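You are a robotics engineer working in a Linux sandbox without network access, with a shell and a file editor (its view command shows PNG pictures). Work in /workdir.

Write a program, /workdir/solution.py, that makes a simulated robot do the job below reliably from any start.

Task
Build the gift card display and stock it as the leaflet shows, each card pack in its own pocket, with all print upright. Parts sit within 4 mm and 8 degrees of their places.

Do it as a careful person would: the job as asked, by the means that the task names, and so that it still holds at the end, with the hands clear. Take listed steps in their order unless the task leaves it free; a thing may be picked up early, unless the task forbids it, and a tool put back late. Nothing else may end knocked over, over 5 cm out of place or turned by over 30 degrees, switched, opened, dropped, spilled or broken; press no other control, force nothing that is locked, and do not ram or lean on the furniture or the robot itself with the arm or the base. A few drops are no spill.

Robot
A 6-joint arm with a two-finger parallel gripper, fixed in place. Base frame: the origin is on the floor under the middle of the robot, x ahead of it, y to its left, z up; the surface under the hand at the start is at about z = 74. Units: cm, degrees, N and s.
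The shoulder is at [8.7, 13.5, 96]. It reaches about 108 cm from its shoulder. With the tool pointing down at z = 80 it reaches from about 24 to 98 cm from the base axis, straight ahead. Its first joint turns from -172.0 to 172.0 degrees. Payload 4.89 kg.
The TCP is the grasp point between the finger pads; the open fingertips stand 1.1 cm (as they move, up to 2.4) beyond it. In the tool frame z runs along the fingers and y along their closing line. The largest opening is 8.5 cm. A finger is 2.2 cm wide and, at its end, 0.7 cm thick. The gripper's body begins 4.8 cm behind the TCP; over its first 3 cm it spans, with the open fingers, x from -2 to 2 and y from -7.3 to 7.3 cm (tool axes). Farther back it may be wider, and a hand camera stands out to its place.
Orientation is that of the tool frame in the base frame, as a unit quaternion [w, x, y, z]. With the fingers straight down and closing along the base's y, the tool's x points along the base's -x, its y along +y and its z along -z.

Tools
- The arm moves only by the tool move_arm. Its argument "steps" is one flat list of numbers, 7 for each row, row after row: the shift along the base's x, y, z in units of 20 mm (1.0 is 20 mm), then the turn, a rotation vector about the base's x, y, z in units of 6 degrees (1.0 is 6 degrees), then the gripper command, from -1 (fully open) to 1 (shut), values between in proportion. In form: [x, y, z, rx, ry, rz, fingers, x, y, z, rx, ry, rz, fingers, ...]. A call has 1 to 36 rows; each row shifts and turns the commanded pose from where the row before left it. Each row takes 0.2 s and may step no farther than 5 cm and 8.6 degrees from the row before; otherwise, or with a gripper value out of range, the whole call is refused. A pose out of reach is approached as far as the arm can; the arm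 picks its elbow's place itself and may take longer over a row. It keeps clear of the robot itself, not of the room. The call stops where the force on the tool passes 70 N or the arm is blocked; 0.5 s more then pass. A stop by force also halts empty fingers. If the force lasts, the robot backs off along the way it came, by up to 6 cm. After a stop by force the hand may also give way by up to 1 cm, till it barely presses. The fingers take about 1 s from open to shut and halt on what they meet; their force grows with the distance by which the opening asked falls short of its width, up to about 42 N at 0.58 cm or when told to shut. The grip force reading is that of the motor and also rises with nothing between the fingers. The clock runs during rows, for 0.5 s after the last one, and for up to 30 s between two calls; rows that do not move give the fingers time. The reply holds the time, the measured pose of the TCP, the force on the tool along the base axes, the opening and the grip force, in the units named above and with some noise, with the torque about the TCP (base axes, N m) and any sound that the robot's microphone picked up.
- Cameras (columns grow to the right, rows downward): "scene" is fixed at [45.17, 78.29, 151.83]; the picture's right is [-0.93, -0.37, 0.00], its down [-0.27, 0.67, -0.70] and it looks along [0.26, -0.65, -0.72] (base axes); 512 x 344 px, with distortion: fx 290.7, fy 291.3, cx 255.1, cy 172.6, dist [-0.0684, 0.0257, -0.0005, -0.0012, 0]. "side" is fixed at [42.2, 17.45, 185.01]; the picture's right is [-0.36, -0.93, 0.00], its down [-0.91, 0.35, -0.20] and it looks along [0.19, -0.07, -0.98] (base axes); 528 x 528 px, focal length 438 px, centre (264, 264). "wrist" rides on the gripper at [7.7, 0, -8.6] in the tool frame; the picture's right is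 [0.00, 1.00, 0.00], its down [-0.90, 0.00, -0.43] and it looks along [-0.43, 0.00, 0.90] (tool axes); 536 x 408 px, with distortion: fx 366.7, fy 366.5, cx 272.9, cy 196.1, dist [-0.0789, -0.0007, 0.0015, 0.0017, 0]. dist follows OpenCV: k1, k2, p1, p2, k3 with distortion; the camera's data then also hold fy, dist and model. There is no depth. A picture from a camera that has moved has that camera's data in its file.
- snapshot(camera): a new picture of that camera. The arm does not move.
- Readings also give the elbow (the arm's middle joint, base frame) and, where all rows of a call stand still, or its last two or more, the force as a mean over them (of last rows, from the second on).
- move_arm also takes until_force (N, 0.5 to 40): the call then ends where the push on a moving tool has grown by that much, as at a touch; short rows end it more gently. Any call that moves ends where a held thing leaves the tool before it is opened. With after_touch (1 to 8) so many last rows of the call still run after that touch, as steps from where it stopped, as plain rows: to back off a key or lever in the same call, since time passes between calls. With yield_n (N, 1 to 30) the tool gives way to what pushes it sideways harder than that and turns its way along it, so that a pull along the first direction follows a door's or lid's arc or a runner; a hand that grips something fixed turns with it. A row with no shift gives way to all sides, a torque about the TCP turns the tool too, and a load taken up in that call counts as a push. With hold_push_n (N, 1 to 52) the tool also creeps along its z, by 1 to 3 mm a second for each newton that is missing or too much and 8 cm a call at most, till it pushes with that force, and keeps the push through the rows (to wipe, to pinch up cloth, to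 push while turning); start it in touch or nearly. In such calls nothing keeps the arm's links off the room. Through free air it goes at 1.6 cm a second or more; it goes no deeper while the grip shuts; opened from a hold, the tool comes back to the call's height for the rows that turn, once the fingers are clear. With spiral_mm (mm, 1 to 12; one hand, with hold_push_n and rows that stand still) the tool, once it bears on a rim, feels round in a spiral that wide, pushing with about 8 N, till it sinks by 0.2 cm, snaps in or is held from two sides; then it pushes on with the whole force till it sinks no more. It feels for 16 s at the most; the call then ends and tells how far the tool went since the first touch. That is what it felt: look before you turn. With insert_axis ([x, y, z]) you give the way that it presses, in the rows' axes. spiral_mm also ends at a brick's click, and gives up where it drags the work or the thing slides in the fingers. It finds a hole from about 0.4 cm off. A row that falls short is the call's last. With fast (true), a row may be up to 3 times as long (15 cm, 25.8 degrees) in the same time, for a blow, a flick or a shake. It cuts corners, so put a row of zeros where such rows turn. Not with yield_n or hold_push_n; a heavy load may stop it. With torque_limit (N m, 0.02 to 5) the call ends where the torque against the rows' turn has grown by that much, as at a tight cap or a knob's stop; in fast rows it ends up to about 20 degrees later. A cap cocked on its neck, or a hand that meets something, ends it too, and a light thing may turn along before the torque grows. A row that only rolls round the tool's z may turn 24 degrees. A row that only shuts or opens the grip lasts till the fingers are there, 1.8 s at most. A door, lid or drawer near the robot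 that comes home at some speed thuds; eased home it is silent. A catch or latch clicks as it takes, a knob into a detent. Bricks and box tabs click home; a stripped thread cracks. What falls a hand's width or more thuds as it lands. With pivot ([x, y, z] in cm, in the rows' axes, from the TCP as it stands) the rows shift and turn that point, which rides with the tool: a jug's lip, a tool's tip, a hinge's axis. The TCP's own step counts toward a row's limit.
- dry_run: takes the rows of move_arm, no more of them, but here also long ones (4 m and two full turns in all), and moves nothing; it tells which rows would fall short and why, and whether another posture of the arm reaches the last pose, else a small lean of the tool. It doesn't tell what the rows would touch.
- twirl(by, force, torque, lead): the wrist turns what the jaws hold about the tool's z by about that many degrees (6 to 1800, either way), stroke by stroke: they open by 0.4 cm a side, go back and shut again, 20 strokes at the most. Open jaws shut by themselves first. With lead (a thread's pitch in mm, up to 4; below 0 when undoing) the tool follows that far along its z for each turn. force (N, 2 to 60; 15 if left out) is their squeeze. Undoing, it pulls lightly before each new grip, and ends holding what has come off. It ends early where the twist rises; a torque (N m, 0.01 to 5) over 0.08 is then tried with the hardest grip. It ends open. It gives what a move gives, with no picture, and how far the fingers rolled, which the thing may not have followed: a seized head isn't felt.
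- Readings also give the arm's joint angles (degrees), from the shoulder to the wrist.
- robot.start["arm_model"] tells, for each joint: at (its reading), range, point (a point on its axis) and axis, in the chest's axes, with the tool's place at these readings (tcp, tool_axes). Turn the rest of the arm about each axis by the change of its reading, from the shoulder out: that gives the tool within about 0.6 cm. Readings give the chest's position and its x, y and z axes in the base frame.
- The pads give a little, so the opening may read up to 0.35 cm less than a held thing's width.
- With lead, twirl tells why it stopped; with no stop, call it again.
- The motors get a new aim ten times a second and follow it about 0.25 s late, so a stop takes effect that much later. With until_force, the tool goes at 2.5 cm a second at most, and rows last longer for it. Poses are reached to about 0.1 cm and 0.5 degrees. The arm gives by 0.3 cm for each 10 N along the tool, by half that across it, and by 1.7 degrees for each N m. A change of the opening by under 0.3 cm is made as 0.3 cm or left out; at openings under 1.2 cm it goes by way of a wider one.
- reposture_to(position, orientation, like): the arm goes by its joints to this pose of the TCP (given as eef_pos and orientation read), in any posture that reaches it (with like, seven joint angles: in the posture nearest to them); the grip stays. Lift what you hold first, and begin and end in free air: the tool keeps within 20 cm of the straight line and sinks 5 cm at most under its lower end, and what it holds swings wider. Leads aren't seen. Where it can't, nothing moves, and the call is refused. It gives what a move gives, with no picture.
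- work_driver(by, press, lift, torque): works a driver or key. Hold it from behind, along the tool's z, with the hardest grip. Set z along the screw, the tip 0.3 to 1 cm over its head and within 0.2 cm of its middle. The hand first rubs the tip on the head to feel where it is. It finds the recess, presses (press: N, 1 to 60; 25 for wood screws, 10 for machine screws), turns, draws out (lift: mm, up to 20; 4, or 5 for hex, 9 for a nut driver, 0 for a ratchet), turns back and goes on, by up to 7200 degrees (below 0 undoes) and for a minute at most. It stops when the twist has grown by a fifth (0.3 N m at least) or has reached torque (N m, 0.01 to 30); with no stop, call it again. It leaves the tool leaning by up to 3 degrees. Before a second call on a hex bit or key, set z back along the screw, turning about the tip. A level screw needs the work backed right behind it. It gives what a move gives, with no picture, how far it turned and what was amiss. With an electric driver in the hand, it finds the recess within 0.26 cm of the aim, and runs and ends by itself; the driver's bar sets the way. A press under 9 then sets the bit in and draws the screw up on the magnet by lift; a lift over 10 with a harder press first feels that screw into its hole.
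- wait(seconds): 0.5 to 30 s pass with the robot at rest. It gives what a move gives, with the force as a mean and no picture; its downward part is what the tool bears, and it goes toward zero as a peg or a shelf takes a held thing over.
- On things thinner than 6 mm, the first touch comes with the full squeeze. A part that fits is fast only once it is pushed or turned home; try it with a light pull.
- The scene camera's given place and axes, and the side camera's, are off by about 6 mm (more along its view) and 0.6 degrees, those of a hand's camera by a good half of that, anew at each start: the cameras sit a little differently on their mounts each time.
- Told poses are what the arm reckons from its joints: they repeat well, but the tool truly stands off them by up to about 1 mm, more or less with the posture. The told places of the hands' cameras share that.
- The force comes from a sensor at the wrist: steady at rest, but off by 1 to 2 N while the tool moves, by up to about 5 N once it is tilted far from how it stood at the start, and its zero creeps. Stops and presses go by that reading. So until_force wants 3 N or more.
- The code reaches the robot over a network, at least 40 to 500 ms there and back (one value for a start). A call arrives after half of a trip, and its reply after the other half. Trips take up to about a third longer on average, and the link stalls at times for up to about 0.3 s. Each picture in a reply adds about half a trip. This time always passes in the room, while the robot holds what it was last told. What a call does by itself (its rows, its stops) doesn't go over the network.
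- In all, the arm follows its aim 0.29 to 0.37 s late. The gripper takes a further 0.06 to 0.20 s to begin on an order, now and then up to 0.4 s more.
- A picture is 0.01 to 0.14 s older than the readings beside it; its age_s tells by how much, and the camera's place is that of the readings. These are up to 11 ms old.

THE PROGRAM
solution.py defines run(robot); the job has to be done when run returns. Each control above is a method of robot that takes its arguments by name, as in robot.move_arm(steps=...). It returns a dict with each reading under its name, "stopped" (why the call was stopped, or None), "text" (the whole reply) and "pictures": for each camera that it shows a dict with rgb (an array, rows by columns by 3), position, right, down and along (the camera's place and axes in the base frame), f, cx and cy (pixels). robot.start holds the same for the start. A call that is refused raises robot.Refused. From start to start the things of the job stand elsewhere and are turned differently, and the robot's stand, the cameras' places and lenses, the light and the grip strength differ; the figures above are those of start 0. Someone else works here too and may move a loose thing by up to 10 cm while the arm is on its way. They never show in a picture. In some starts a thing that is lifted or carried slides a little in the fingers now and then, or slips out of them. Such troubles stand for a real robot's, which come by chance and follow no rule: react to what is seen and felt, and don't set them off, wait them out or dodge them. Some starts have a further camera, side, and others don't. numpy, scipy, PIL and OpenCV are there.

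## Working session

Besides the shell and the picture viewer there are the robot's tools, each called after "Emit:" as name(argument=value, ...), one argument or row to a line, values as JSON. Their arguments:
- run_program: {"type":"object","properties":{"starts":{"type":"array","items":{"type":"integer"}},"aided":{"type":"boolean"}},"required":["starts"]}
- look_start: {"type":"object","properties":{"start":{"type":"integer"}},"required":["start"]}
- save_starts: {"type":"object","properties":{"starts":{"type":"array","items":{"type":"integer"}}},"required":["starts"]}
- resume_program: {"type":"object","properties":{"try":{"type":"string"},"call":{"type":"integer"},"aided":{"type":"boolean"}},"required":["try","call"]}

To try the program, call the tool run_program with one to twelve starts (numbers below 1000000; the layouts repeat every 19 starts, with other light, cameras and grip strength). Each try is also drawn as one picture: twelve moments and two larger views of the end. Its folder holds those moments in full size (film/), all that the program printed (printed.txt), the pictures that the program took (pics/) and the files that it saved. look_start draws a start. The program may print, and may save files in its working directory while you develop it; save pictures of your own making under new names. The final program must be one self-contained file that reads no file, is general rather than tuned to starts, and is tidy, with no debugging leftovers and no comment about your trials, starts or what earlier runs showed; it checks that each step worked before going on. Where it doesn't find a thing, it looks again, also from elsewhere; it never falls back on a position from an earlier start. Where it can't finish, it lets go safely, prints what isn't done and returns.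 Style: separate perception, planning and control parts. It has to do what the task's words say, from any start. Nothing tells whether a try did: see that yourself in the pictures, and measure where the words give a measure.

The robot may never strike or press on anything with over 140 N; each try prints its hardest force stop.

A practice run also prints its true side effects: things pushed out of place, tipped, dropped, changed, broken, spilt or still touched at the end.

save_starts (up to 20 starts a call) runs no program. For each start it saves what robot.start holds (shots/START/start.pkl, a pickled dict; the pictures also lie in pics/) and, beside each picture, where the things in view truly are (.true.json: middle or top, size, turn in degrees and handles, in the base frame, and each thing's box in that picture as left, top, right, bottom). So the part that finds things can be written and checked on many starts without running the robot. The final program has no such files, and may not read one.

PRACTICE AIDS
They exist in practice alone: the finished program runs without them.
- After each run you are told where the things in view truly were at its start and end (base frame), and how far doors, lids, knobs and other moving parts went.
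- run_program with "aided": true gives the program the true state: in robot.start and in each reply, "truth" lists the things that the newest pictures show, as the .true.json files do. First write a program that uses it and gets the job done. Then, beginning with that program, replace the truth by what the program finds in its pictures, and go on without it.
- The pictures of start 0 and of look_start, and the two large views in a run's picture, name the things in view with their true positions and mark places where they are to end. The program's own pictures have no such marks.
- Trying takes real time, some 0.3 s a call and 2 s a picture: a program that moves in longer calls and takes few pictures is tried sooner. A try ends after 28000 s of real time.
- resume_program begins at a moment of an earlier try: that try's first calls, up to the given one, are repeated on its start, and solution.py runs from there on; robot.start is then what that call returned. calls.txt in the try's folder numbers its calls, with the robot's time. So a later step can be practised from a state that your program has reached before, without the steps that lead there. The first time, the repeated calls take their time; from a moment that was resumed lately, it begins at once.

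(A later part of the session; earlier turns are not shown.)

```bash
cd /workdir/dev && md5sum ../solution.py final_v11.py && wc -l src/*.py && cat src/55_scene.py
```

```text
b8bbfb7fce95fd436e1ee6b497fd2fe9  ../solution.py
b8bbfb7fce95fd436e1ee6b497fd2fe9  final_v11.py
    86 src/10_geometry.py
   164 src/20_shapes.py
    39 src/30_hand.py
   328 src/40_edges.py
   147 src/50_finder.py
   274 src/55_scene.py
   173 src/60_kinematics.py
   380 src/70_planner.py
   116 src/80_control.py
   421 src/90_job.py
  2128 total
# ======================================================================================
# Perception: what stands where
# ======================================================================================

PACK_COLOURS = ('red', 'orange', 'green', 'blue', 'purple', 'pink')
FALLS = {SIDE: [(90, 0, 0), (-90, 0, 0)], HEADER: [(90, 0, 0)], STRIP: [(90, 0, 0)],
         SHELF: [(90, 0, 0), (0, 90, 0)], PACK: [(90, 0, 0), (0, 90, 0)]}


def freedom(thing, shift):
    """The spread of a thing's pose if it may be off by this shift: what rests flat on the table stays flat."""
    turn = 5 * shift
    if thing.racked or thing.shape is LEAFLET:
        return shift, shift, 0.1, 2.0, 0.1, turn
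    if thing.flat:
        return shift, shift, 0.1, 0.1, 0.1, turn
    return shift, shift, shift / 2, turn, turn, turn


def leanings(thing):
    """The poses of a thing that is propped up along one edge or at one end, and else rests on the table."""
    pitch = np.degrees(2.5 / thing.shape.size[0])
    for way, turn in itertools.product((-1, 1), ((25, 0, 0), (50, 0, 0), (0, pitch, 0), (0, 2 * pitch, 0))):
        tilted = replace(thing, pose=thing.level @ frame(turn=way * np.array(turn)) @ inverse(thing.level) @ thing.pose)
        yield shifted(tilted.pose, -tilted.heights[0] * UP)


def mishaps(shape, place):
    """The poses of a part that has missed its place: caught higher up or, for a shelf, off to one end and tipped."""
    for rise in np.arange(0.5, 2.6, 0.5):
        for pitch in np.degrees(np.arange(-2, 3) * min(rise, 1.0) / shape.size[0]):
            yield shifted(place, rise * UP) @ frame(turn=(0, pitch, 0))
    depth = place[2, 3] - TABLE_HEIGHT - BASE_TOP
    for way, shift in itertools.product((-1, 1), np.arange(0.6, 7, 0.5)) if shape is SHELF else ():
        overhang = shape.size[0] / 2 - shift
        tipped = overhang < SIDE_X - 0.4
        notch = frame((way * (SIDE_X - 0.4 * tipped), 0, SHELF_LIP))
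        pitch = np.degrees(np.arcsin((depth if tipped else -SHELF_LIP) / (SIDE_X - 0.4 + overhang)))
        yield place @ notch @ frame(turn=(0, -way * pitch, 0)) @ inverse(notch) @ frame((way * shift, 0, 0))


def slips(shape, hold, fresh, pressed):
    """How a part may have moved between the pads: a shift, a pivot, the spread round them, and how unlikely that is.

    It may slide down or, if it is held off its balance, pivot with the heavy end down. Pressed against something,
    it may pivot either way. Least likely is a long slide in any way that leaves it between the pads.
    """
    lever, still = carried(hold, shape.balance)[0], np.zeros(3)
    yield still, 0, (0.08 if fresh else 0.02, 0.06, 0.2), 0
    if fresh:
        yield still, 0, (0.25, 0.25, 0.2), 0.07
    if abs(lever) < 1.2:
        yield from ((-slide * UP, 0, (0.08, 0.3, 0.2), 0.07 + 0.06 * slide) for slide in np.arange(0.3, 2.2, 0.3))
    else:
        yield from ((-0.1 * UP, np.sign(lever) * pivot, (0.05, 0.15, 2), 0.12 + 0.003 * pivot) for pivot in (1.5, 4, 7))
    for pivot in range(-16, 17, 4):
        yield still, pivot, (0.1, 0.2, 2), (0.12 if pressed else 0.22) + 0.003 * abs(pivot)
    shifts = grid(np.arange(-7.2, 7.3, 0.6), [0], np.arange(-4.2, 0.7, 0.6))
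    for shift in () if fresh else shifts[shape.gaps(carried(inverse(hold), -shifts)) < 1.0]:
        yield shift, 0, (0.35, 0.35, 3), 0.5


class Scene:
    """The things on the table; a thing's pose is None while it isn't known."""

    LIKELY, SURE, BEYOND_DOUBT, FLAWLESS = 0.72, 0.9, 1.15, 1.45

    def __init__(self):
        self.camera = WristCamera()
        self.base, self.leaflet = Thing('base', BASE, 'blue'), Thing('leaflet', LEAFLET, 'white')
        self.parts = [Thing('header', HEADER, 'blue'), Thing('strip', STRIP, 'coral')]
        self.parts += [Thing('side', SIDE, 'yellow') for _ in range(2)]
        self.parts += [Thing('shelf', SHELF, 'white') for _ in range(3)]
        self.parts += [Thing(f'{colour} pack', PACK, colour) for colour in PACK_COLOURS]
        self.racks = [Thing('rack', shape, 'white') for shape in (SIDE_RACK, SIGN_RACK)]

    def known(self, *but):
        return [thing for thing in [self.base, self.leaflet, *self.racks, *self.parts]
                if thing.pose is not None and thing not in but]

    def missing(self):
        return [thing for thing in [self.leaflet, *self.parts] if thing.pose is None]

    def sketch(self, pictures):
        """Places the base and the leaflet by colour alone, as the camera isn't calibrated yet."""
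        for thing, pattern in ((self.base, resting_pattern(BASE, 'blue')), (self.leaflet, leaflet_pattern())):
            guesses = Scan(pictures, self.known(thing)).guesses(pattern, 1)
            thing.pose = guesses[0][1] if guesses and guesses[0][0] > 0.55 else None

    def guesses(self, thing, scan, fallen):
        """Poses that the thing may have: standing as it is laid out, or in any way if it may have fallen."""
        if thing.shape is LEAFLET:
            return [pose for _, pose in scan.guesses(leaflet_pattern(), 2)]
        rests = [((0, 0, 0), RACK_FLOOR * (thing.shape in RACKS))]
        if fallen:
            rests += [*itertools.product(FALLS[thing.shape], (0.0, BASE_TOP)), ((0, 0, 0), BASE_TOP)]
        scored = [guess for rest in rests for guess in scan.guesses(resting_pattern(thing.shape, thing.colour, *rest))]
        scored = sorted(scored, key=lambda guess: -guess[0])[:10]
        poses = [pose for score, pose in scored if score > max(0.25, 0.7 * scored[0][0])]
        if fallen and thing.shape in (SHELF, HEADER):
            poses = [pose @ flip for pose in poses for flip in flips(thing.shape)[::2]]
        if thing.shape is SIDE:
            poses += [other.pose @ frame((0, way * 2 * RACKS[SIDE][1], 0)) for other in self.known(thing)
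                      if other.shape is SIDE and other.racked for way in (-1, 1)]
        return poses if thing.last_seen is None else [*poses, thing.last_seen]

    def plausible(self, thing, pictures, others):
        """Whether a thing at this pose is clear of its likes and shows its colour; white tells too little."""
        points = carried(thing.pose, thing.shape.core)
        if any(other.shape.spans(carried(inverse(other.pose), points)).mean() > 0.2
               for other in others if other.colour == thing.colour and other.shape not in (LEAFLET, BASE)):
            return False
        shades = []
        for picture in pictures:
            pixels = picture.project(points)
            seen = picture.shows(pixels) & ~hidden(picture.pose[:3, 3], points, others)
            shades += list(sampled(likeness(picture, thing.colour), pixels[seen]))
        return thing.colour == 'white' or sum(shades) >= 0.3 * len(shades)

    def best_fit(self, thing, pictures, poses, spread, best=(0.0, None)):
        """The merit and the pose that the best of these guesses comes to, if it beats the best so far."""
        others = self.known(thing)
        for pose in poses:
            trial = replace(thing, pose=pose)
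            fit = fit_edges(pictures, [trial], trial.level, spread(trial), others)
            trial.pose = fit.motion @ pose
            if fit.merit > best[0] and fit.expected > 11 and self.plausible(trial, pictures, others):
                best = fit.merit, trial.pose
        return best

    def find(self, thing, pictures, area=TABLE_AREA, fallen=False):
        """Searches the pictures for the thing, and notes its pose if its edges bear it out."""
        poses = self.guesses(thing, Scan(pictures, self.known(thing), area), fallen)
        best = self.best_fit(thing, pictures, poses, lambda trial: freedom(trial, 1.4))
        if fallen and best[0] < self.BEYOND_DOUBT and thing.shape is not LEAFLET:
            leaning = [pose for guess in poses[:4] for pose in leanings(replace(thing, pose=guess))]
            to_beat = best[0] + 0.05, best[1]
            best = self.best_fit(thing, pictures, leaning, lambda _: (1.2, 1.2, 0.8, 14, 7, 7), to_beat)
        thing.pose = best[1] if best[0] > self.LIKELY else None

    def find_missing(self, pictures, area=TABLE_AREA, fallen=False):
        found = self.missing()
        for thing in found:
            self.find(thing, pictures, area, fallen)
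        found = [thing for thing in found if thing.pose is not None]
        for rack in self.racks:
            self.find_rack(rack, pictures)
        for part in found:
            self.face_print(part, pictures, either_way_up=abs(part.pose[2, 2]) < 0.7)

    def find_rack(self, rack, pictures):
        """A rack stands between the two parts that it holds, or to one side of a single one."""
        parts = [part for part in self.known()
                 if part.racked and RACKS[part.shape][0] is rack.shape and not self.base.holds(part)]
        if rack.pose is not None and all(map(rack.holds, parts)):
            self.refit(rack, pictures, freedom(rack, 0.8))
        elif len(parts) == 2:
            rack.pose = shifted(parts[0].level, (parts[1].pose - parts[0].pose)[:3, 3] / 2)
            rack.pose[2, 3] = TABLE_HEIGHT
        elif parts:
            poses = [parts[0].level @ frame((0, way * RACKS[parts[0].shape][1], TABLE_HEIGHT - parts[0].middle[2]))
                     for way in (-1, 1)]
            rack.pose = self.best_fit(rack, pictures, poses, lambda trial: freedom(trial, 0.4))[1]

    def refit(self, thing, pictures, spread):
        """Improves a known thing's pose; tells whether the pictures show it about there."""
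        fit = fit_edges(pictures, [thing], thing.level, spread, self.known(thing))
        seen = fit.support > 0.5 and fit.weakest > 0.33
        if seen:
            thing.pose = fit.motion @ thing.pose
        return seen

    def forget_moved(self, things, pictures, merit):
        """Drops the poses of the things that the pictures should show, and don't show with this merit."""
        for thing in things:
            fit = fit_edges(pictures, [thing], thing.level, freedom(thing, 0.4), self.known(thing))
            if fit.expected > 8 * len(pictures) and fit.merit < merit:
                thing.forget()

    def find_at(self, part, pictures, place):
        """Looks for a part in its place, or caught near it; its pose is None if it isn't there."""
        def spread(_):
            return 0.3, 0.15, 0.3, 3, 1, 0.6

        best = self.best_fit(part, pictures, [place], spread)
        if best[0] < 1.05:
            best = self.best_fit(part, pictures, mishaps(part.shape, place), spread, (best[0] + 0.05, best[1]))
        part.forget()
        part.pose = best[1] if best[0] > self.SURE else None

    def ink(self, part, pose, pictures):
        """How many spots on the upper half of the part's front show print, and how many are seen."""
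        length, thickness, height = part.shape.size
        spots = grid(np.linspace(-0.4, 0.4, 40) * length, [-thickness / 2], np.linspace(0.57, 0.9, 8) * height)
        points, counts = carried(pose, spots), np.zeros(2)
        for picture in pictures:
            eye, pixels = picture.pose[:3, 3], picture.project(points)
            if angle_between(eye - pose[:3, 3], -pose[:3, 1]) < 72:
                pixels = pixels[picture.shows(pixels) & ~hidden(eye, points, self.known(part))]
                shades = sampled(picture.rgb, pixels).min(1)
                if len(shades) > 40:
                    counts += (shades > 1.25 * np.percentile(shades, 25) + 12).sum(), len(shades)
        return counts

    def face_print(self, part, pictures, either_way_up, enough=1.0):
        """Turns the frame of a printed part so that the print is in the upper half of its front.

        It stays as it is if that shows a large enough share of ink. Packs are printed on both faces.
        """
        if part.shape in PRINTED and part.pose is not None:
            count = 4 if either_way_up and part.shape is not HEADER else 2
            poses = [part.pose @ flip for flip in flips(part.shape)[:count]]
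            counts = np.array([self.ink(part, pose, pictures) for pose in poses])
            if part.shape is PACK:
                counts = np.repeat(counts[::2] + counts[1::2], 2, axis=0)
            part.pose = poses[np.argmax(np.minimum((counts[:, 0] + 2.4) / (counts[:, 1] + 40), enough))]

    def read_plan(self, pictures):
        """The pack colour of each pocket in the leaflet's plan, by (row, side); None if unclear."""
        pockets = list(itertools.product(range(len(NOTCHES)), (-1, 1)))
        votes = np.zeros((len(pockets), len(PACK_COLOURS)))
        for number, (row, side) in enumerate(pockets):
            drawn = grid(side * POCKET_X + np.linspace(-3, 3, 9), [SIDE_Y + NOTCHES[row][0]]) * PLAN_SCALE + PLAN_MIDDLE
            points = carried(self.leaflet.pose, np.insert(drawn, 1, -0.2, axis=1))
            seen = 1.0
            for picture in pictures:
                pixels = picture.project(points)
                pixels = pixels[picture.shows(pixels) & ~hidden(picture.pose[:3, 3], points, self.known())]
                votes[number] += [sampled(likeness(picture, colour), pixels).sum() for colour in PACK_COLOURS]
                seen += len(pixels)
            votes[number] /= seen
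        rows, columns = linear_sum_assignment(-votes)
        if np.sort(votes[rows, columns])[1] < 0.3:
            return None
        return {pockets[row]: PACK_COLOURS[column] for row, column in zip(rows, columns)}

    def hold_in(self, picture, part, fresh=False, pressed=False):
        """Refits a held part; tells whether it is seen. Only a fresh grip is fitted across the pads."""
        picture, pads = narrowed(picture, part.colour), picture.tool @ frame((0, 0, fingertip(picture.opening) - 0.8))
        ahead = unit(np.cross(pads[:3, 1], UP))
        pads[:3, 0], pads[:3, 2] = ahead, np.cross(ahead, pads[:3, 1])
        across, lean = (0.15, 0.6) if fresh else (0.02, 0.08)
        hold, best = inverse(pads) @ part.pose, (0.0, None)
        for shift, pivot, (along, down, turn), doubt in slips(part.shape, hold, fresh, pressed):
            if best[0] + doubt < self.FLAWLESS:
                trial = replace(part, pose=pads @ frame(shift, (0, pivot, 0)) @ hold)
                fit = fit_edges([picture], [trial], pads, (along, across, down, lean, turn, lean), self.known(part))
                merit = fit.merit - doubt * np.clip(40 / (fit.expected + 1), 1, 2)
                if fit.support > max(0.5, 1.4 * doubt) and merit > best[0]:
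                    best = merit, fit.motion @ trial.pose
        if best[1] is not None:
            part.pose = best[1]
        return best[1] is not None

    def register(self, pictures, display, reach=0.4, guess=None):
        """Shifts the display as a whole to where the pictures show it; False if they show that it is gone."""
        motion = np.eye(4) if guess is None else guess @ inverse(self.base.pose)
        trials = [replace(thing, pose=motion @ thing.pose) for thing in display]
        spread = reach, reach, 0.1, 0.1, 0.1, 2 * reach
        fit = fit_edges(pictures, trials, trials[0].level, spread, self.known(*display))
        in_view = fit.expected > 50
        if in_view and fit.merit > self.LIKELY:
            for thing, trial in zip(display, trials):
                thing.pose = fit.motion @ trial.pose
            return True
        return guess is None and (fit.merit > 0.6 or not in_view)

    def relocate(self, pictures, display):
        """Searches the pictures for a display that has been moved; tells whether it is found."""
        guesses = Scan(pictures, self.known(*display)).guesses(resting_pattern(BASE, 'blue'))
        poses = [pose if pose[:3, 0] @ self.base.pose[:3, 0] > 0 else pose @ HALF_TURN for _, pose in guesses]
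        return any(self.register(pictures, display, 2.0, pose) for pose in poses)
```

```bash
cd /workdir/dev && cat src/90_job.py
```

```text
class Hand:
    """Takes the gripper, its camera and the part that it holds round the known things."""

    def __init__(self, arm, router, scene):
        self.arm, self.router, self.scene = arm, router, scene
        self.part, self.hold = None, None

    @property
    def body(self):
        spheres = hand_spheres(round(self.arm.opening, 1))
        return np.vstack([spheres, skin_spheres(self.part.shape, self.hold)]) if self.part else spheres

    def travel(self, goal, room=-1.0):
        """Goes to the goal; False if there is no way, or if there isn't that much room there."""
        things = self.scene.known(self.part)
        if goal is None or self.router.room([goal], self.body, things) < room:
            return False
        routes = (self.router.route(self.arm.tool, goal, self.body, things, margin) for margin in (1.0, 0.5))
        waypoints = next(filter(None, routes), None)
        stopped = waypoints and self.arm.follow(waypoints, *((3.0, 7.0) if self.part else (4.0, 8.0)))
        if stopped:
            raise Trouble(f'the arm stopped on its way: {stopped}')
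        return bool(waypoints)

    def look(self, target, views, count=1):
        """Pictures of the target from the first views (distance, heading, slant) that the hand can get to."""
        reached = (self.arm.picture() for view in views if self.travel(viewpoint(target, *view), 1.5))
        return list(itertools.islice(reached, count))

    def measure(self, **known):
        """Takes a picture and sees how the part lies in the hand; gives the picture and whether the part shows."""
        if self.arm.opening < 0.2:
            raise Trouble(f'the {self.part.name} has slipped out')
        picture = self.arm.picture()
        self.part.pose = picture.tool @ self.hold
        seen = self.scene.hold_in(picture, self.part, **known)
        self.hold = inverse(picture.tool) @ self.part.pose
        return picture, seen

    def let_go(self, opening, back):
        self.arm.grip(opening)
        self.part = None
        self.arm.feel(-back * self.arm.tool[:3, 2], 12, 0.5)

    def rise(self):
        """Lifts the empty hand over the things round it and opens it."""
        tool = self.arm.tool
        tops = [thing.heights[1] for thing in self.scene.known(self.scene.leaflet)
                if np.linalg.norm((thing.middle - tool[:3, 3])[:2]) < 20]
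        clear = self.router.raised(tool, hand_spheres(FULL_OPENING), TABLE_HEIGHT + max([6, *tops]) + 1, 0)
        if not self.travel(clear):
            self.arm.feel(8 * UP, self.arm.TOUCH, 0.5)
        self.arm.grip(FULL_OPENING)


# ======================================================================================
# Control: looking round
# ======================================================================================

SURVEYS = [[((44, -2), 60, -5, 10), ((48, 38), 60, 45, 12), ((78, 38), 54, 65, 22), ((86, 14), 56, 0, 32),
            ((86, -14), 56, -15, 32), ((64, 20), 52, -70, 22), ((76, -40), 54, -70, 22), ((46, -42), 60, -55, 12),
            ((62, -28), 52, 70, 22)],
           [((40, -30), 54, -100, 15), ((70, -44), 54, -35, 28), ((72, -14), 52, -75, 25), ((90, 0), 58, 0, 38),
            ((72, 14), 52, 75, 25), ((70, 44), 54, 25, 28), ((40, 30), 54, 100, 15), ((46, 0), 52, 60, 18)]]
BASE_VIEWS = [[(36, 100, 15), (36, 0, 15), (36, -100, 15), (34, 0, 50)],
              [(40, 55, 25), (40, -55, 25), (42, 0, 35), (32, 20, 20)]]


class Lookout:
    """Takes the pictures that the scene needs, and more from elsewhere where something isn't found."""

    def __init__(self, hand):
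        self.hand, self.scene, self.seats = hand, hand.scene, []

    @property
    def display(self):
        return [self.scene.base] + [seat.part for seat in self.seats if seat.part]

    @property
    def loose(self):
        return [part for part in self.scene.known(*self.display) if part in self.scene.parts]

    def survey(self, views):
        return [picture for spot, *view in views for picture in self.hand.look((*spot, TABLE_HEIGHT + 2), [view])]

    def look_round(self, spot, distance=42):
        """Pictures of a spot from the robot's side and from both hands."""
        bearing, pictures = heading_of(spot - self.hand.router.kinematics.origin), []
        for turn in (75, 0, -75):
            views = [(distance + farther, bearing + share * turn, slant) for share in (1, 0.7, 0.4)
                     for farther in (0, 8) for slant in (28, 40, 15, 52)]
            pictures += self.hand.look(spot, views)
        return pictures

    def take_stock(self):
        """Finds all things and reads the leaflet."""
        scene, pictures = self.scene, []
        for views, close_views in zip(SURVEYS, BASE_VIEWS):
            pictures += self.survey(views)
            scene.sketch(pictures)
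            if scene.base.pose is not None:
                pictures += self.hand.look(scene.base.middle + 1.3 * UP, close_views, len(close_views))
                if calibrate(scene.camera, pictures, scene.base):
                    break
        else:
            raise Trouble('the base is not found')
        scene.leaflet.pose = None
        scene.find_missing(pictures)
        if scene.missing():
            pictures = self.survey(SURVEYS[1])
            scene.find_missing(pictures, fallen=True)
        if scene.leaflet.pose is None:
            raise Trouble('the leaflet is not found')
        plan = scene.read_plan(pictures) or scene.read_plan(self.look_round(scene.leaflet.middle, 50))
        if plan is None:
            raise Trouble('the leaflet cannot be read')
        self.seats = assembly_order(scene.base, plan)

    def view_display(self, target, turns=(0,)):
        """Pictures of the display from its front, turned by so much."""
        ahead = heading_of(self.scene.base.pose[:3, 1])
        return [picture for turn in turns for picture in self.hand.look(target, [
            (distance, ahead + turn + aside, slant) for aside in (0, 25, -25, 60, -60)
            for distance in (34, 40) for slant in (45, 35, 25)])]

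    def view_seat(self, seat, turns):
        return self.view_display(carried(self.scene.base.pose, seat.local[:3, 3] / 2 + 5 * UP), turns)

    def sits(self, seat, part, pictures):
        """Whether the pictures show the part in the seat, with its print upright and to the front."""
        self.scene.find_at(part, pictures, seat.pose)
        self.scene.face_print(part, pictures, either_way_up=True, enough=0.16)
        return seat.turn_of(part) is not None

    def check(self, seat, part):
        """Notes a part as seated if it is seen in its seat."""
        for turns in ((0,), (40, -40)):
            pictures = self.view_seat(seat, turns)
            self.scene.register(pictures, self.display)
            if self.sits(seat, part, pictures):
                seat.part = part
                return
        raise Trouble(f'the {seat.name} is not in its seat')

    def check_stopover(self, part):
        if not self.scene.refit(part, self.look_round(part.middle, 36), freedom(part, 0.8)):
            raise Trouble(f'the {part.name} does not stand as it was put')

    def inspect(self):
        """Looks over the whole display, and counts a seat as empty again if its part is no longer in it."""
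        pictures = self.view_display(self.scene.base.middle + 7 * UP, (35, -35, 0))
        self.scene.register(pictures, self.display)
        for seat in self.seats:
            if seat.part and seat.shape in PRINTED and not self.sits(seat, seat.part, pictures):
                seat.part = None

    def review(self, spot, *suspects):
        """Finds again whatever has moved or fallen round a spot.

        A part may have fallen into its seat. Side views must bear that out, as what is behind can mimic it.
        """
        scene, middle = self.scene, self.scene.base.middle
        front = self.view_display(middle + 4 * UP)
        if not scene.register(front, self.display) and not scene.relocate(self.look_round(middle, 50), self.display):
            raise Trouble('the display is lost from sight')
        pictures = self.look_round(np.append(spot[:2], TABLE_HEIGHT + 2))
        scene.forget_moved([part for part in self.loose if part in suspects], pictures, scene.SURE)
        scene.forget_moved(self.loose, pictures, scene.LIKELY)
        scene.forget_moved(self.display[1:], front, scene.LIKELY)
        for seat in self.seats:
            if seat.part and seat.part.pose is None:
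                seat.part = None
            part = next(filter(seat.takes, scene.missing()), None)
            if part and seat.ready:
                scene.find_at(part, front + pictures, seat.pose)
                if part.pose is not None:
                    scene.find_at(part, front + self.view_seat(seat, (40, -40)), seat.pose)
        scene.find_missing(pictures, [(centre - 30, centre + 30) for centre in spot[:2]], fallen=True)
        for views in SURVEYS:
            if scene.missing():
                scene.find_missing(self.survey(views), fallen=True)


# ======================================================================================
# Control: the job
# ======================================================================================

class Job:
    """Fills the seats in their order, and takes up again what goes wrong."""

    ROUNDS, MOST_ATTEMPTS = 2, 12
    NUDGES = (0, 0), (0, 0), (0, 0.12), (0, -0.12)

    def __init__(self, robot):
        self.scene, kinematics = Scene(), Kinematics(robot.start)
        self.arm, self.router = Arm(robot, kinematics, self.scene.camera), Router(kinematics)
        self.hand = Hand(self.arm, self.router, self.scene)
        self.lookout, self.planner = Lookout(self.hand), None
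        self.attempts, self.vouched, self.home = Counter(), set(), None

    def confirm(self, part, shift):
        """Sees from here that the part is where it was, unless other views have just vouched for it.

        One view can't place a part that lies aslant, so such a part keeps close to its known pose.
        """
        spread = freedom(part, shift if part.racked or part.flat else 0.2)
        if not self.scene.refit(part, [self.arm.picture()], spread) and part not in self.vouched:
            raise Trouble(f'the {part.name} has moved')

    def approach(self, part, pick):
        """Brings the open fingers in line with the part, looking at it on the way."""
        arm, stand = self.arm, shifted(pick.entry(part), pick.stand_off)
        if not self.hand.travel(stand):
            raise Trouble(f'there is no way to the {part.name}')
        self.confirm(part, 0.8)
        arm.grip(pick.opening)
        if arm.creep(pick.entry(part)):
            arm.creep(stand)
            raise Trouble(f'the hand met something on its way to the {part.name}')
        self.confirm(part, 0.5)
        if np.abs(offset(arm.tool, pick.entry(part)) / (0.25, 0.25, 1, 1.5, 1.5, 1.5)).max() > 1:
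            arm.align(np.eye(4), pick.entry(part))

    def take(self, part, pick):
        arm, hand = self.arm, self.hand
        self.approach(part, pick)
        if arm.feel(pick.grip(part)[:3, 3] - arm.tool[:3, 3], arm.TOUCH, 0.5):
            hand.let_go(pick.opening, pick.back)
            raise Trouble(f'the fingers met something at the {part.name}')
        arm.grip(0.0)
        if not -0.3 < arm.opening - pick.grasp.width < 0.3 + abs(pick.roll) / 40:
            hand.let_go(pick.opening, pick.back)
            raise Trouble(f'the {part.name} is not in the grip')
        self.home = Seat(f'old place of the {part.name}', part.shape, part.pose)
        hand.part, hand.hold = part, inverse(arm.tool) @ part.pose
        stopped = arm.slide(pick.lift * UP, 0.6)
        if stopped:
            raise Trouble(f'the {part.name} did not come up: {stopped}')
        if not pick.roll or arm.opening < pick.grasp.width + 0.1:
            hand.hold = pick.grasp.squared(hand.hold)
        if not hand.measure(fresh=True)[1] and part not in self.vouched:
            arm.feel(-pick.lift * UP, arm.TOUCH)
            part.pose = self.home.pose
            hand.let_go(pick.opening, pick.back)
            raise Trouble(f'the {part.name} is not held as it should be')

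    def drag(self, part, pick, shift):
        """Slides a lying part over the table, and looks where it has got to."""
        arm = self.arm
        self.approach(part, pick)
        if not arm.feel(-(pick.back + 1.0) * UP, 5, 0.5):
            raise Trouble(f'the fingers did not meet the {part.name}')
        start = arm.tool
        arm.rub(shifted(start, shift))
        part.pose = shifted(part.pose, (arm.tool - start)[:3, 3] * (1, 1, 0))
        arm.slide(pick.back * UP)
        self.hand.rise()
        self.lookout.review(part.middle, part)

    def plan_drop(self, seat, turn):
        part = self.hand.part
        drop = self.planner.drop(part, self.hand.hold, self.arm.opening, seat.pose @ turn, self.scene.known(part))
        if drop is None:
            raise Trouble(f'the hand has no room at the {seat.name}')
        return drop

    def measure(self, seat, pressed=False):
        """Sees how the part lies in the hand and where the seat is; False if the display seems to be gone."""
        picture, _ = self.hand.measure(pressed=pressed)
        if seat.base and not self.scene.register([picture], self.lookout.display):
            return False
        for support in seat.supports:
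            if support.shape is SHELF:
                self.scene.refit(support.part, [picture], (0.25, 0.15, 0.05, 0.1, 0.1, 0.5))
        return True

    def heights(self, seat, turn):
        """How high the points of the held part are over where they belong."""
        skin = self.hand.part.shape.skin
        return (carried(self.arm.tool @ self.hand.hold, skin) - carried(seat.pose @ turn, skin))[:, 2]

    def ease(self, seat, idle):
        """Presses a caught part lightly to feel where it rests, and shifts it away from there."""
        arm, axes = self.arm, seat.pose[:3, :3]
        arm.slide(-0.35 * UP)
        force, torque = (arm.load - idle) @ axes
        if force[2] > 3:
            moment = torque - np.cross(arm.tool[:3, :3] @ self.hand.hold[:3, 3] @ axes, force)
            away = np.clip([4 * moment[1] / self.hand.part.shape.size[0], 3 * force[1]] / force[2], -1, 1)
            arm.slide(0.38 * UP + 0.17 * axes[:, :2] @ away)

    def lower(self, seat, turn, drop):
        """Lowers the held part from over its seat; tells whether it gets deep enough to be let go."""
        arm, idle = self.arm, self.arm.load
        for _ in range(4):
            depth = self.heights(seat, turn).mean() - (drop.release or -0.15)
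            bears = bool(arm.feel(-depth * UP, 15 if drop.in_slot else 6) or (arm.load - idle)[0, 2] > 5)
            self.measure(seat, pressed=bears)
            heights = self.heights(seat, turn)
            if heights.max() < 0.9 + (0 if bears else drop.release):
                return True
            if not (bears and drop.in_slot) or np.ptp(heights) > 0.7:
                break
            self.ease(seat, idle)
        return False

    def put(self, seat, turn):
        """Brings the held part into the seat and lets it go there."""
        arm, hand = self.arm, self.hand

        def over_seat(height, nudge=(0, 0)):
            return shifted(seat.pose @ turn, seat.pose[:3, :2] @ nudge + height * UP)

        drop = self.plan_drop(seat, turn)
        if not hand.travel(over_seat(drop.hover + self.planner.ARRIVAL) @ inverse(hand.hold)):
            raise Trouble(f'there is no way to the {seat.name}')
        for nudge in self.NUDGES:
            if not self.measure(seat):
                raise Trouble('the display has moved')
            drop = self.plan_drop(seat, turn)
            arm.align(hand.hold, over_seat(drop.hover + 0.2))
            self.measure(seat)
            arm.align(hand.hold, over_seat(drop.hover, nudge))
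            if self.lower(seat, turn, drop):
                hand.part.pose = seat.pose @ turn
                hand.let_go(drop.opening, drop.back)
                return
            arm.slide((drop.hover + 1.0 - self.heights(seat, turn).min()) * UP, 0.6)
        raise Trouble(f'the {hand.part.name} did not go in')

    def empty_hand(self):
        """Puts a held part back where it stood; failing that, lowers it till it rests and lets it go."""
        arm, hand = self.arm, self.hand
        if hand.part:
            arm.grip(0.0)
            with suppress(Trouble):
                if arm.opening > 0.2:
                    self.put(self.home, np.eye(4))
        if hand.part:
            hand.part.pose = arm.tool @ hand.hold
            hand.part.forget()
            if arm.opening > 0.2:
                arm.feel((TABLE_HEIGHT - lowest(placed(arm.tool, hand.body))) * UP, 5, 0.5)
                hand.let_go(min(arm.opening + 1.0, FULL_OPENING), 3.0)
            hand.part = None

    def recover(self, part, before, grasp):
        """Empties the hand and finds out what is where now; if the part is as before, its grasp gets the blame."""
        self.empty_hand()
        self.hand.rise()
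        self.lookout.review(carried(part.last_seen if part.pose is None else part.pose, part.shape.middle), part)
        if part.pose is not None and np.abs(offset(before, part.pose) / (1, 1, 1, 8, 8, 8)).max() < 0.5:
            self.vouched.add(part)
            self.planner.failures[part, grasp] += 1
        else:
            self.vouched.discard(part)

    def carry_out(self, transfer, seat):
        self.take(transfer.part, transfer.pick)
        self.put(transfer.seat, transfer.turn)
        self.hand.rise()
        if transfer.seat is seat:
            self.lookout.check(seat, transfer.part)
        else:
            self.lookout.check_stopover(transfer.part)

    def advance(self, seat):
        """Takes the next step toward filling the seat, and looks again if that goes wrong."""
        parts = list(filter(seat.takes, self.lookout.loose))
        arrived = [part for part in parts if seat.turn_of(part) is not None]
        step = None if arrived else self.planner.plan(seat, self.lookout.loose, self.scene.known())
        part = step.part if step else (arrived or parts)[0]
        before = part.pose
        self.attempts[seat] += 1 if step else 4
        try:
            if arrived:
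                self.lookout.check(seat, part)
            elif isinstance(step, Transfer):
                self.carry_out(step, seat)
            elif isinstance(step, Drag):
                self.drag(part, step.pick, step.shift)
            else:
                raise Trouble(f'no grasp is found for the {seat.name}')
        except Trouble as trouble:
            print(f'Looking again, as {trouble}.')
            self.recover(part, before, step and step.pick.grasp)

    def empty_seats(self):
        return [seat for seat in self.lookout.seats if not seat.part]

    def next_seat(self, may_skip):
        """The first empty seat if it can be filled; with leave to skip, the first that can."""
        return next((seat for seat in self.empty_seats()[:None if may_skip else 1] if seat.ready
                     and self.attempts[seat] < self.MOST_ATTEMPTS and any(map(seat.takes, self.lookout.loose))), None)

    def work(self):
        self.lookout.take_stock()
        self.planner = Planner(self.router, self.scene.known())
        for rounds_left in reversed(range(self.ROUNDS)):
            self.attempts.clear()
            while seat := self.next_seat(may_skip=not rounds_left):
                self.advance(seat)
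            self.lookout.inspect()
            if not self.empty_seats():
                return
            if rounds_left:
                self.lookout.review(self.scene.base.middle)
        raise Trouble('all attempts are used up')


def run(robot):
    job = Job(robot)
    try:
        job.work()
        print('The display is built and stocked.')
    except Trouble as trouble:
        job.empty_hand()
        with suppress(Trouble):
            job.hand.rise()
        undone = ', '.join(seat.name for seat in job.empty_seats()) or 'everything'
        print(f'Stopped, as {trouble}. Not done: {undone}.')
```

```bash
cd /workdir/dev && cat t53.py && cat t47.py && cat evhold.py && cat ed.py && cat ends.py
```

```text
from rl import *
import multiprocessing as mp, collections, time
D=pickle.load(open('hold.pkl','rb'))
def padsof(p):
    pads=p.tool@frame((0,0,fingertip(p.opening)-0.8)); ahead=unit(np.cross(pads[:3,1],UP)); pads[:3,0],pads[:3,2]=ahead,np.cross(ahead,pads[:3,1]); return pads
old=sol.slips
def mk(sd,comb,up,al=0.3):
    def f(shape,hold,fresh,pressed):
        lever,still=carried(hold,shape.balance)[0],np.zeros(3)
        yield still,0,(0.08 if fresh else 0.02,0.06,0.2),0
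        if fresh: yield still,0,(0.25,0.25,0.2),0.07
        if abs(lever)<1.2:
            yield from((-s*UP,0,(0.08,0.3,0.2),0.07+0.06*s) for s in np.arange(0.3,2.2,0.3))
        else:
            yield from((-0.1*UP,np.sign(lever)*p,(0.05,0.15,2),0.12+0.003*p) for p in(1.5,4,7))
            if comb: yield from((-0.55*UP,np.sign(lever)*p,(0.05,0.25,2),comb+0.003*p) for p in(1.5,4))
            if sd: yield from((-s*UP,0,(al,0.3,0.2),sd+0.06*s) for s in np.arange(0.6,2.2,0.3) if fresh or not comb)
        for p in range(-16,17,4):
            yield still,p,(0.1,0.2,2),(0.12 if pressed else 0.22)+(0.003+up*(not pressed and p*lever<0 and abs(lever)>1.2))*abs(p)
        shifts=grid(np.arange(-7.2,7.3,0.6),[0],np.arange(-4.2,0.7,0.6))
        if WIDE:
          for s in () if fresh else shifts[shape.gaps(carried(inverse(hold),-shifts))<1.0]: yield s,0,(0.35,0.35,3),0.5
    return f
WIDE=False
V={'v0':mk(0,0,0),'v1':mk(0.15,0,0.01),'v2':mk(0.1,0.15,0.01),'v3':mk(0.1,0.13,0.01,0.2),'v4':mk(0.07,0.12,0.01,0.3)}
if len(sys.argv)>1: exec(open(sys.argv[1]).read())
def job(i):
    run,name,steps=D[i]; sc=Scene(); part=thing(name,steps[0]['was']); hold=None; out=[]; rng=np.random.default_rng(i)
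    for k,s in enumerate(steps[:3]):
        if s['pressed'] or s['truth'] is None: break
        p=s['pic']; smooth=cv2.GaussianBlur(p.rgb.astype(np.float32),(0,0),0.6)
        p.slopes=[cv2.Scharr(smooth,cv2.CV_32F,*o).astype(np.int16) for o in((1,0),(0,1))]
        oth=things(s['others']); sc.known=lambda *a:oth
        if hold is not None: part.pose=p.tool@hold
        sol.slips=V['v0']; sc.hold_in(p,part,fresh=k==0); hold=inverse(p.tool)@part.pose; true=part.pose; pads=padsof(p)
        lever=carried(inverse(pads)@true,part.shape.balance)[0]
        if abs(lever)<1.3 or abs(true[2,2])<0.9 or np.linalg.norm(s['truth'][0]-part.middle)>0.3: break
        if k<2:
          for case in ('none','pivot','both','slide','long') :
            if case=='long' and k: continue
            sl,pv,al={'none':(0,0,0),'pivot':(0.1,rng.uniform(2,7),0),'both':(rng.uniform(.35,.75),rng.uniform(1.5,5),0),'slide':(rng.uniform(.35,.75),rng.uniform(0,.7),0),'long':(rng.uniform(.8,2.2),rng.uniform(0,.7),rng.uniform(-.3,.3))}[case]
            n=rng.normal(size=3)*((0.06,0.05,0.15) if k==0 else (0.015,0.03,0.08))
            prior=pads@inverse(frame((al+n[0],0,-sl+n[1]),(0,np.sign(lever)*pv+n[2],0)))@inverse(pads)@true
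            for v,f in V.items():
                sol.slips=f; t=replace(part,pose=prior); sc.hold_in(p,t,fresh=k==0); o=offset(true,t.pose)
                out.append((name.split()[-1],'F' if k==0 else '-',case,v,abs(o[0]),abs(o[2]),abs(o[4])))
        p.slopes=None; p.cache={}
        if k==1: break
    return out
idx=[i for i in range(len(D)) if D[i][1] in('header','strip') or 'pack' in D[i][1]]
with mp.Pool(2) as P: res=sum(P.map(job,idx,1),[])
T=collections.defaultdict(lambda:collections.defaultdict(list))
for r in res: T[r[:3]][r[3]].append(r[4:])
for k in sorted(T):
    print(k,len(T[k]['v0']),' '.join(f"{v}: {sum(e[0]>0.3 or e[1]>0.5 or e[2]>2 for e in x):2d}/{sum(e[0]>0.7 or e[1]>1 or e[2]>5 for e in x):<2d}" for v,x in T[k].items()))
from replay import *
import time
R=Replay('036_start184'); R.seat(11); sc=R.sc; seat=R.seats[11]
h=next(p for p in sc.parts if p.shape is HEADER)
print(sc.register([R.pic(344)],[sc.base]+R.used))
print(sc.refit(h,[R.pic(346)],freedom(h,0.8)), sc.refit(h,[R.pic(350,2.4)],freedom(h,0.5)))
p=R.pic(354,0.4); g=R.pic(350,2.4)
sub=[]
h.pose=shifted(h.pose,float(sys.argv[1])*UP); b=h.pose; print(sc.hold_in(p,h,fresh=True),offset(b,h.pose),round(fit_edges([narrowed(p,'blue')],[h],h.pose,(0.01,)*6,sc.known(h)).merit,2))
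hold=inverse(p.tool)@h.pose; print(offset(POINTING_DOWN,hold)); ims=[draw(p,[h],sc=1)]
for n,pr in ((356,0),(358,0),(362,1),(364,0),(370,0),(373,1),(377,1),(381,1),(385,1),(389,0),(396,0),(401,1),(405,1),(409,1),(413,1),(417,0),(424,0),(430,1)):
    p=R.pic(n,0.4); h.pose=b=p.tool@hold; t=time.time()
    s=sc.hold_in(p,h,pressed=bool(pr)); f=fit_edges([narrowed(p,'blue')],[h],h.pose,(0.01,)*6,sc.known(h))
    print(n,s,offset(b,h.pose),'seat',offset(seat.pose,h.pose),round(f.merit,2),round(f.expected)); hold=inverse(p.tool)@h.pose
    if n in (356,358,362,364,370,373,396,430): ims.append(draw(p,[h],sc=1))
tile(ims,3)
from rl import *
import time,importlib,multiprocessing as mp
D=pickle.load(open('hold.pkl','rb'))
var=sys.argv[1]; only=sys.argv[2:] 
fn=Scene.hold_in if var=='src' else getattr(importlib.import_module('hv'),var)
def chain(i):
    run,name,steps=D[i]; sc=Scene(); part=thing(name,steps[0]['was']); hold=None; out=[]
    for k,s in enumerate(steps):
        p=s['pic']; smooth=cv2.GaussianBlur(p.rgb.astype(np.float32),(0,0),0.6)
        p.slopes=[cv2.Scharr(smooth,cv2.CV_32F,*o).astype(np.int16) for o in((1,0),(0,1))]
        oth=things(s['others']); sc.known=lambda *a:oth
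        if hold is not None: part.pose=p.tool@hold
        t0=time.process_time()
        kw=dict(fresh=k==0,pressed=s['pressed']) if var in('src','old') and 'eased' not in fn.__code__.co_varnames else dict(fresh=k==0,pressed=s['pressed'],eased=s['after'])
        seen=fn(sc,p,part,**kw); hold=inverse(p.tool)@part.pose; p.slopes=None; p.cache={}
        tilt=np.degrees(np.arcsin(part.pose[2,0]))
        e=None
        if s['truth'] is not None and abs(part.pose[2,2])>0.9:
            ext=np.ptp(carried(part.pose,grid(*zip(part.shape.low,part.shape.high)))[:,2])-part.shape.size[2]
            d=(s['truth'][0]-part.middle)@part.pose[:3,:3]; e=(d[0],d[2],np.degrees(ext/part.shape.size[0])-s['truth'][1])
        out.append((run,name,s['n'],'F' if k==0 else 'P' if s['pressed'] else 'A' if s['after'] else '-',seen,e,tilt,time.process_time()-t0))
    return out
idx=[i for i in range(len(D)) if not only or any(o in D[i][0]+D[i][1] for o in only)]
with mp.Pool(2) as P: res=P.map(chain,idx,1)
pickle.dump(res,open(f'evh_{var}.pkl','wb'))
import collections; st=collections.defaultdict(list)
for ch in res:
    bad=[r for r in ch if r[5] and (abs(r[5][0])>0.3 or abs(r[5][1])>0.45 or abs(r[5][2])>1.6)]
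    for r in ch:
        if r[5]: st[r[1].split()[-1]].append(r[5])
    if bad: print(ch[0][0],ch[0][1][-6:],' '.join(f"{r[2]}{r[3]}({r[5][0]:.1f},{r[5][1]:.1f},{r[5][2]:.0f})" for r in bad[:5]),len(bad))
    if '019' in ch[0][0]: print(ch[0][0],[f'{r[2]}{r[3]} {r[6]:.1f}' for r in ch])
for k,v in st.items(): print(k,len(v),'rms',np.sqrt(np.mean(np.square(v),0)))
print('time',np.mean([r[7] for ch in res for r in ch]),'unseen',sum(not r[4] for ch in res for r in ch))
def sub(p,*pairs):
    p='/workdir/dev/'+p; s=open(p).read()
    for a,b in pairs:
        assert s.count(a)==1,(p,a,s.count(a))
        s=s.replace(a,b)
    open(p,'w').write(s)
import sys,glob,os,cv2,numpy as np
ims=[]
for d in sorted(glob.glob(f'/workdir/runs/{sys.argv[1]}_*')):
    f=sorted(glob.glob(d+'/pics/*_wrist.png'),key=lambda f:int(os.path.basename(f).split('_')[0]))[-1]
    im=np.ascontiguousarray(cv2.imread(f)[::-1,::-1][:, 88:448])
    cv2.putText(im,d[-3:],(4,400),0,0.8,(0,255,255),2); ims.append(im)
while len(ims)%5: ims.append(ims[0]*0)
cv2.imwrite('/workdir/view/ends.png',np.vstack([np.hstack(ims[i:i+5]) for i in range(0,len(ims),5)]))
```

```bash
cd /workdir/dev && OMP_NUM_THREADS=1 python ends.py 036
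```

```text
(no output)
```

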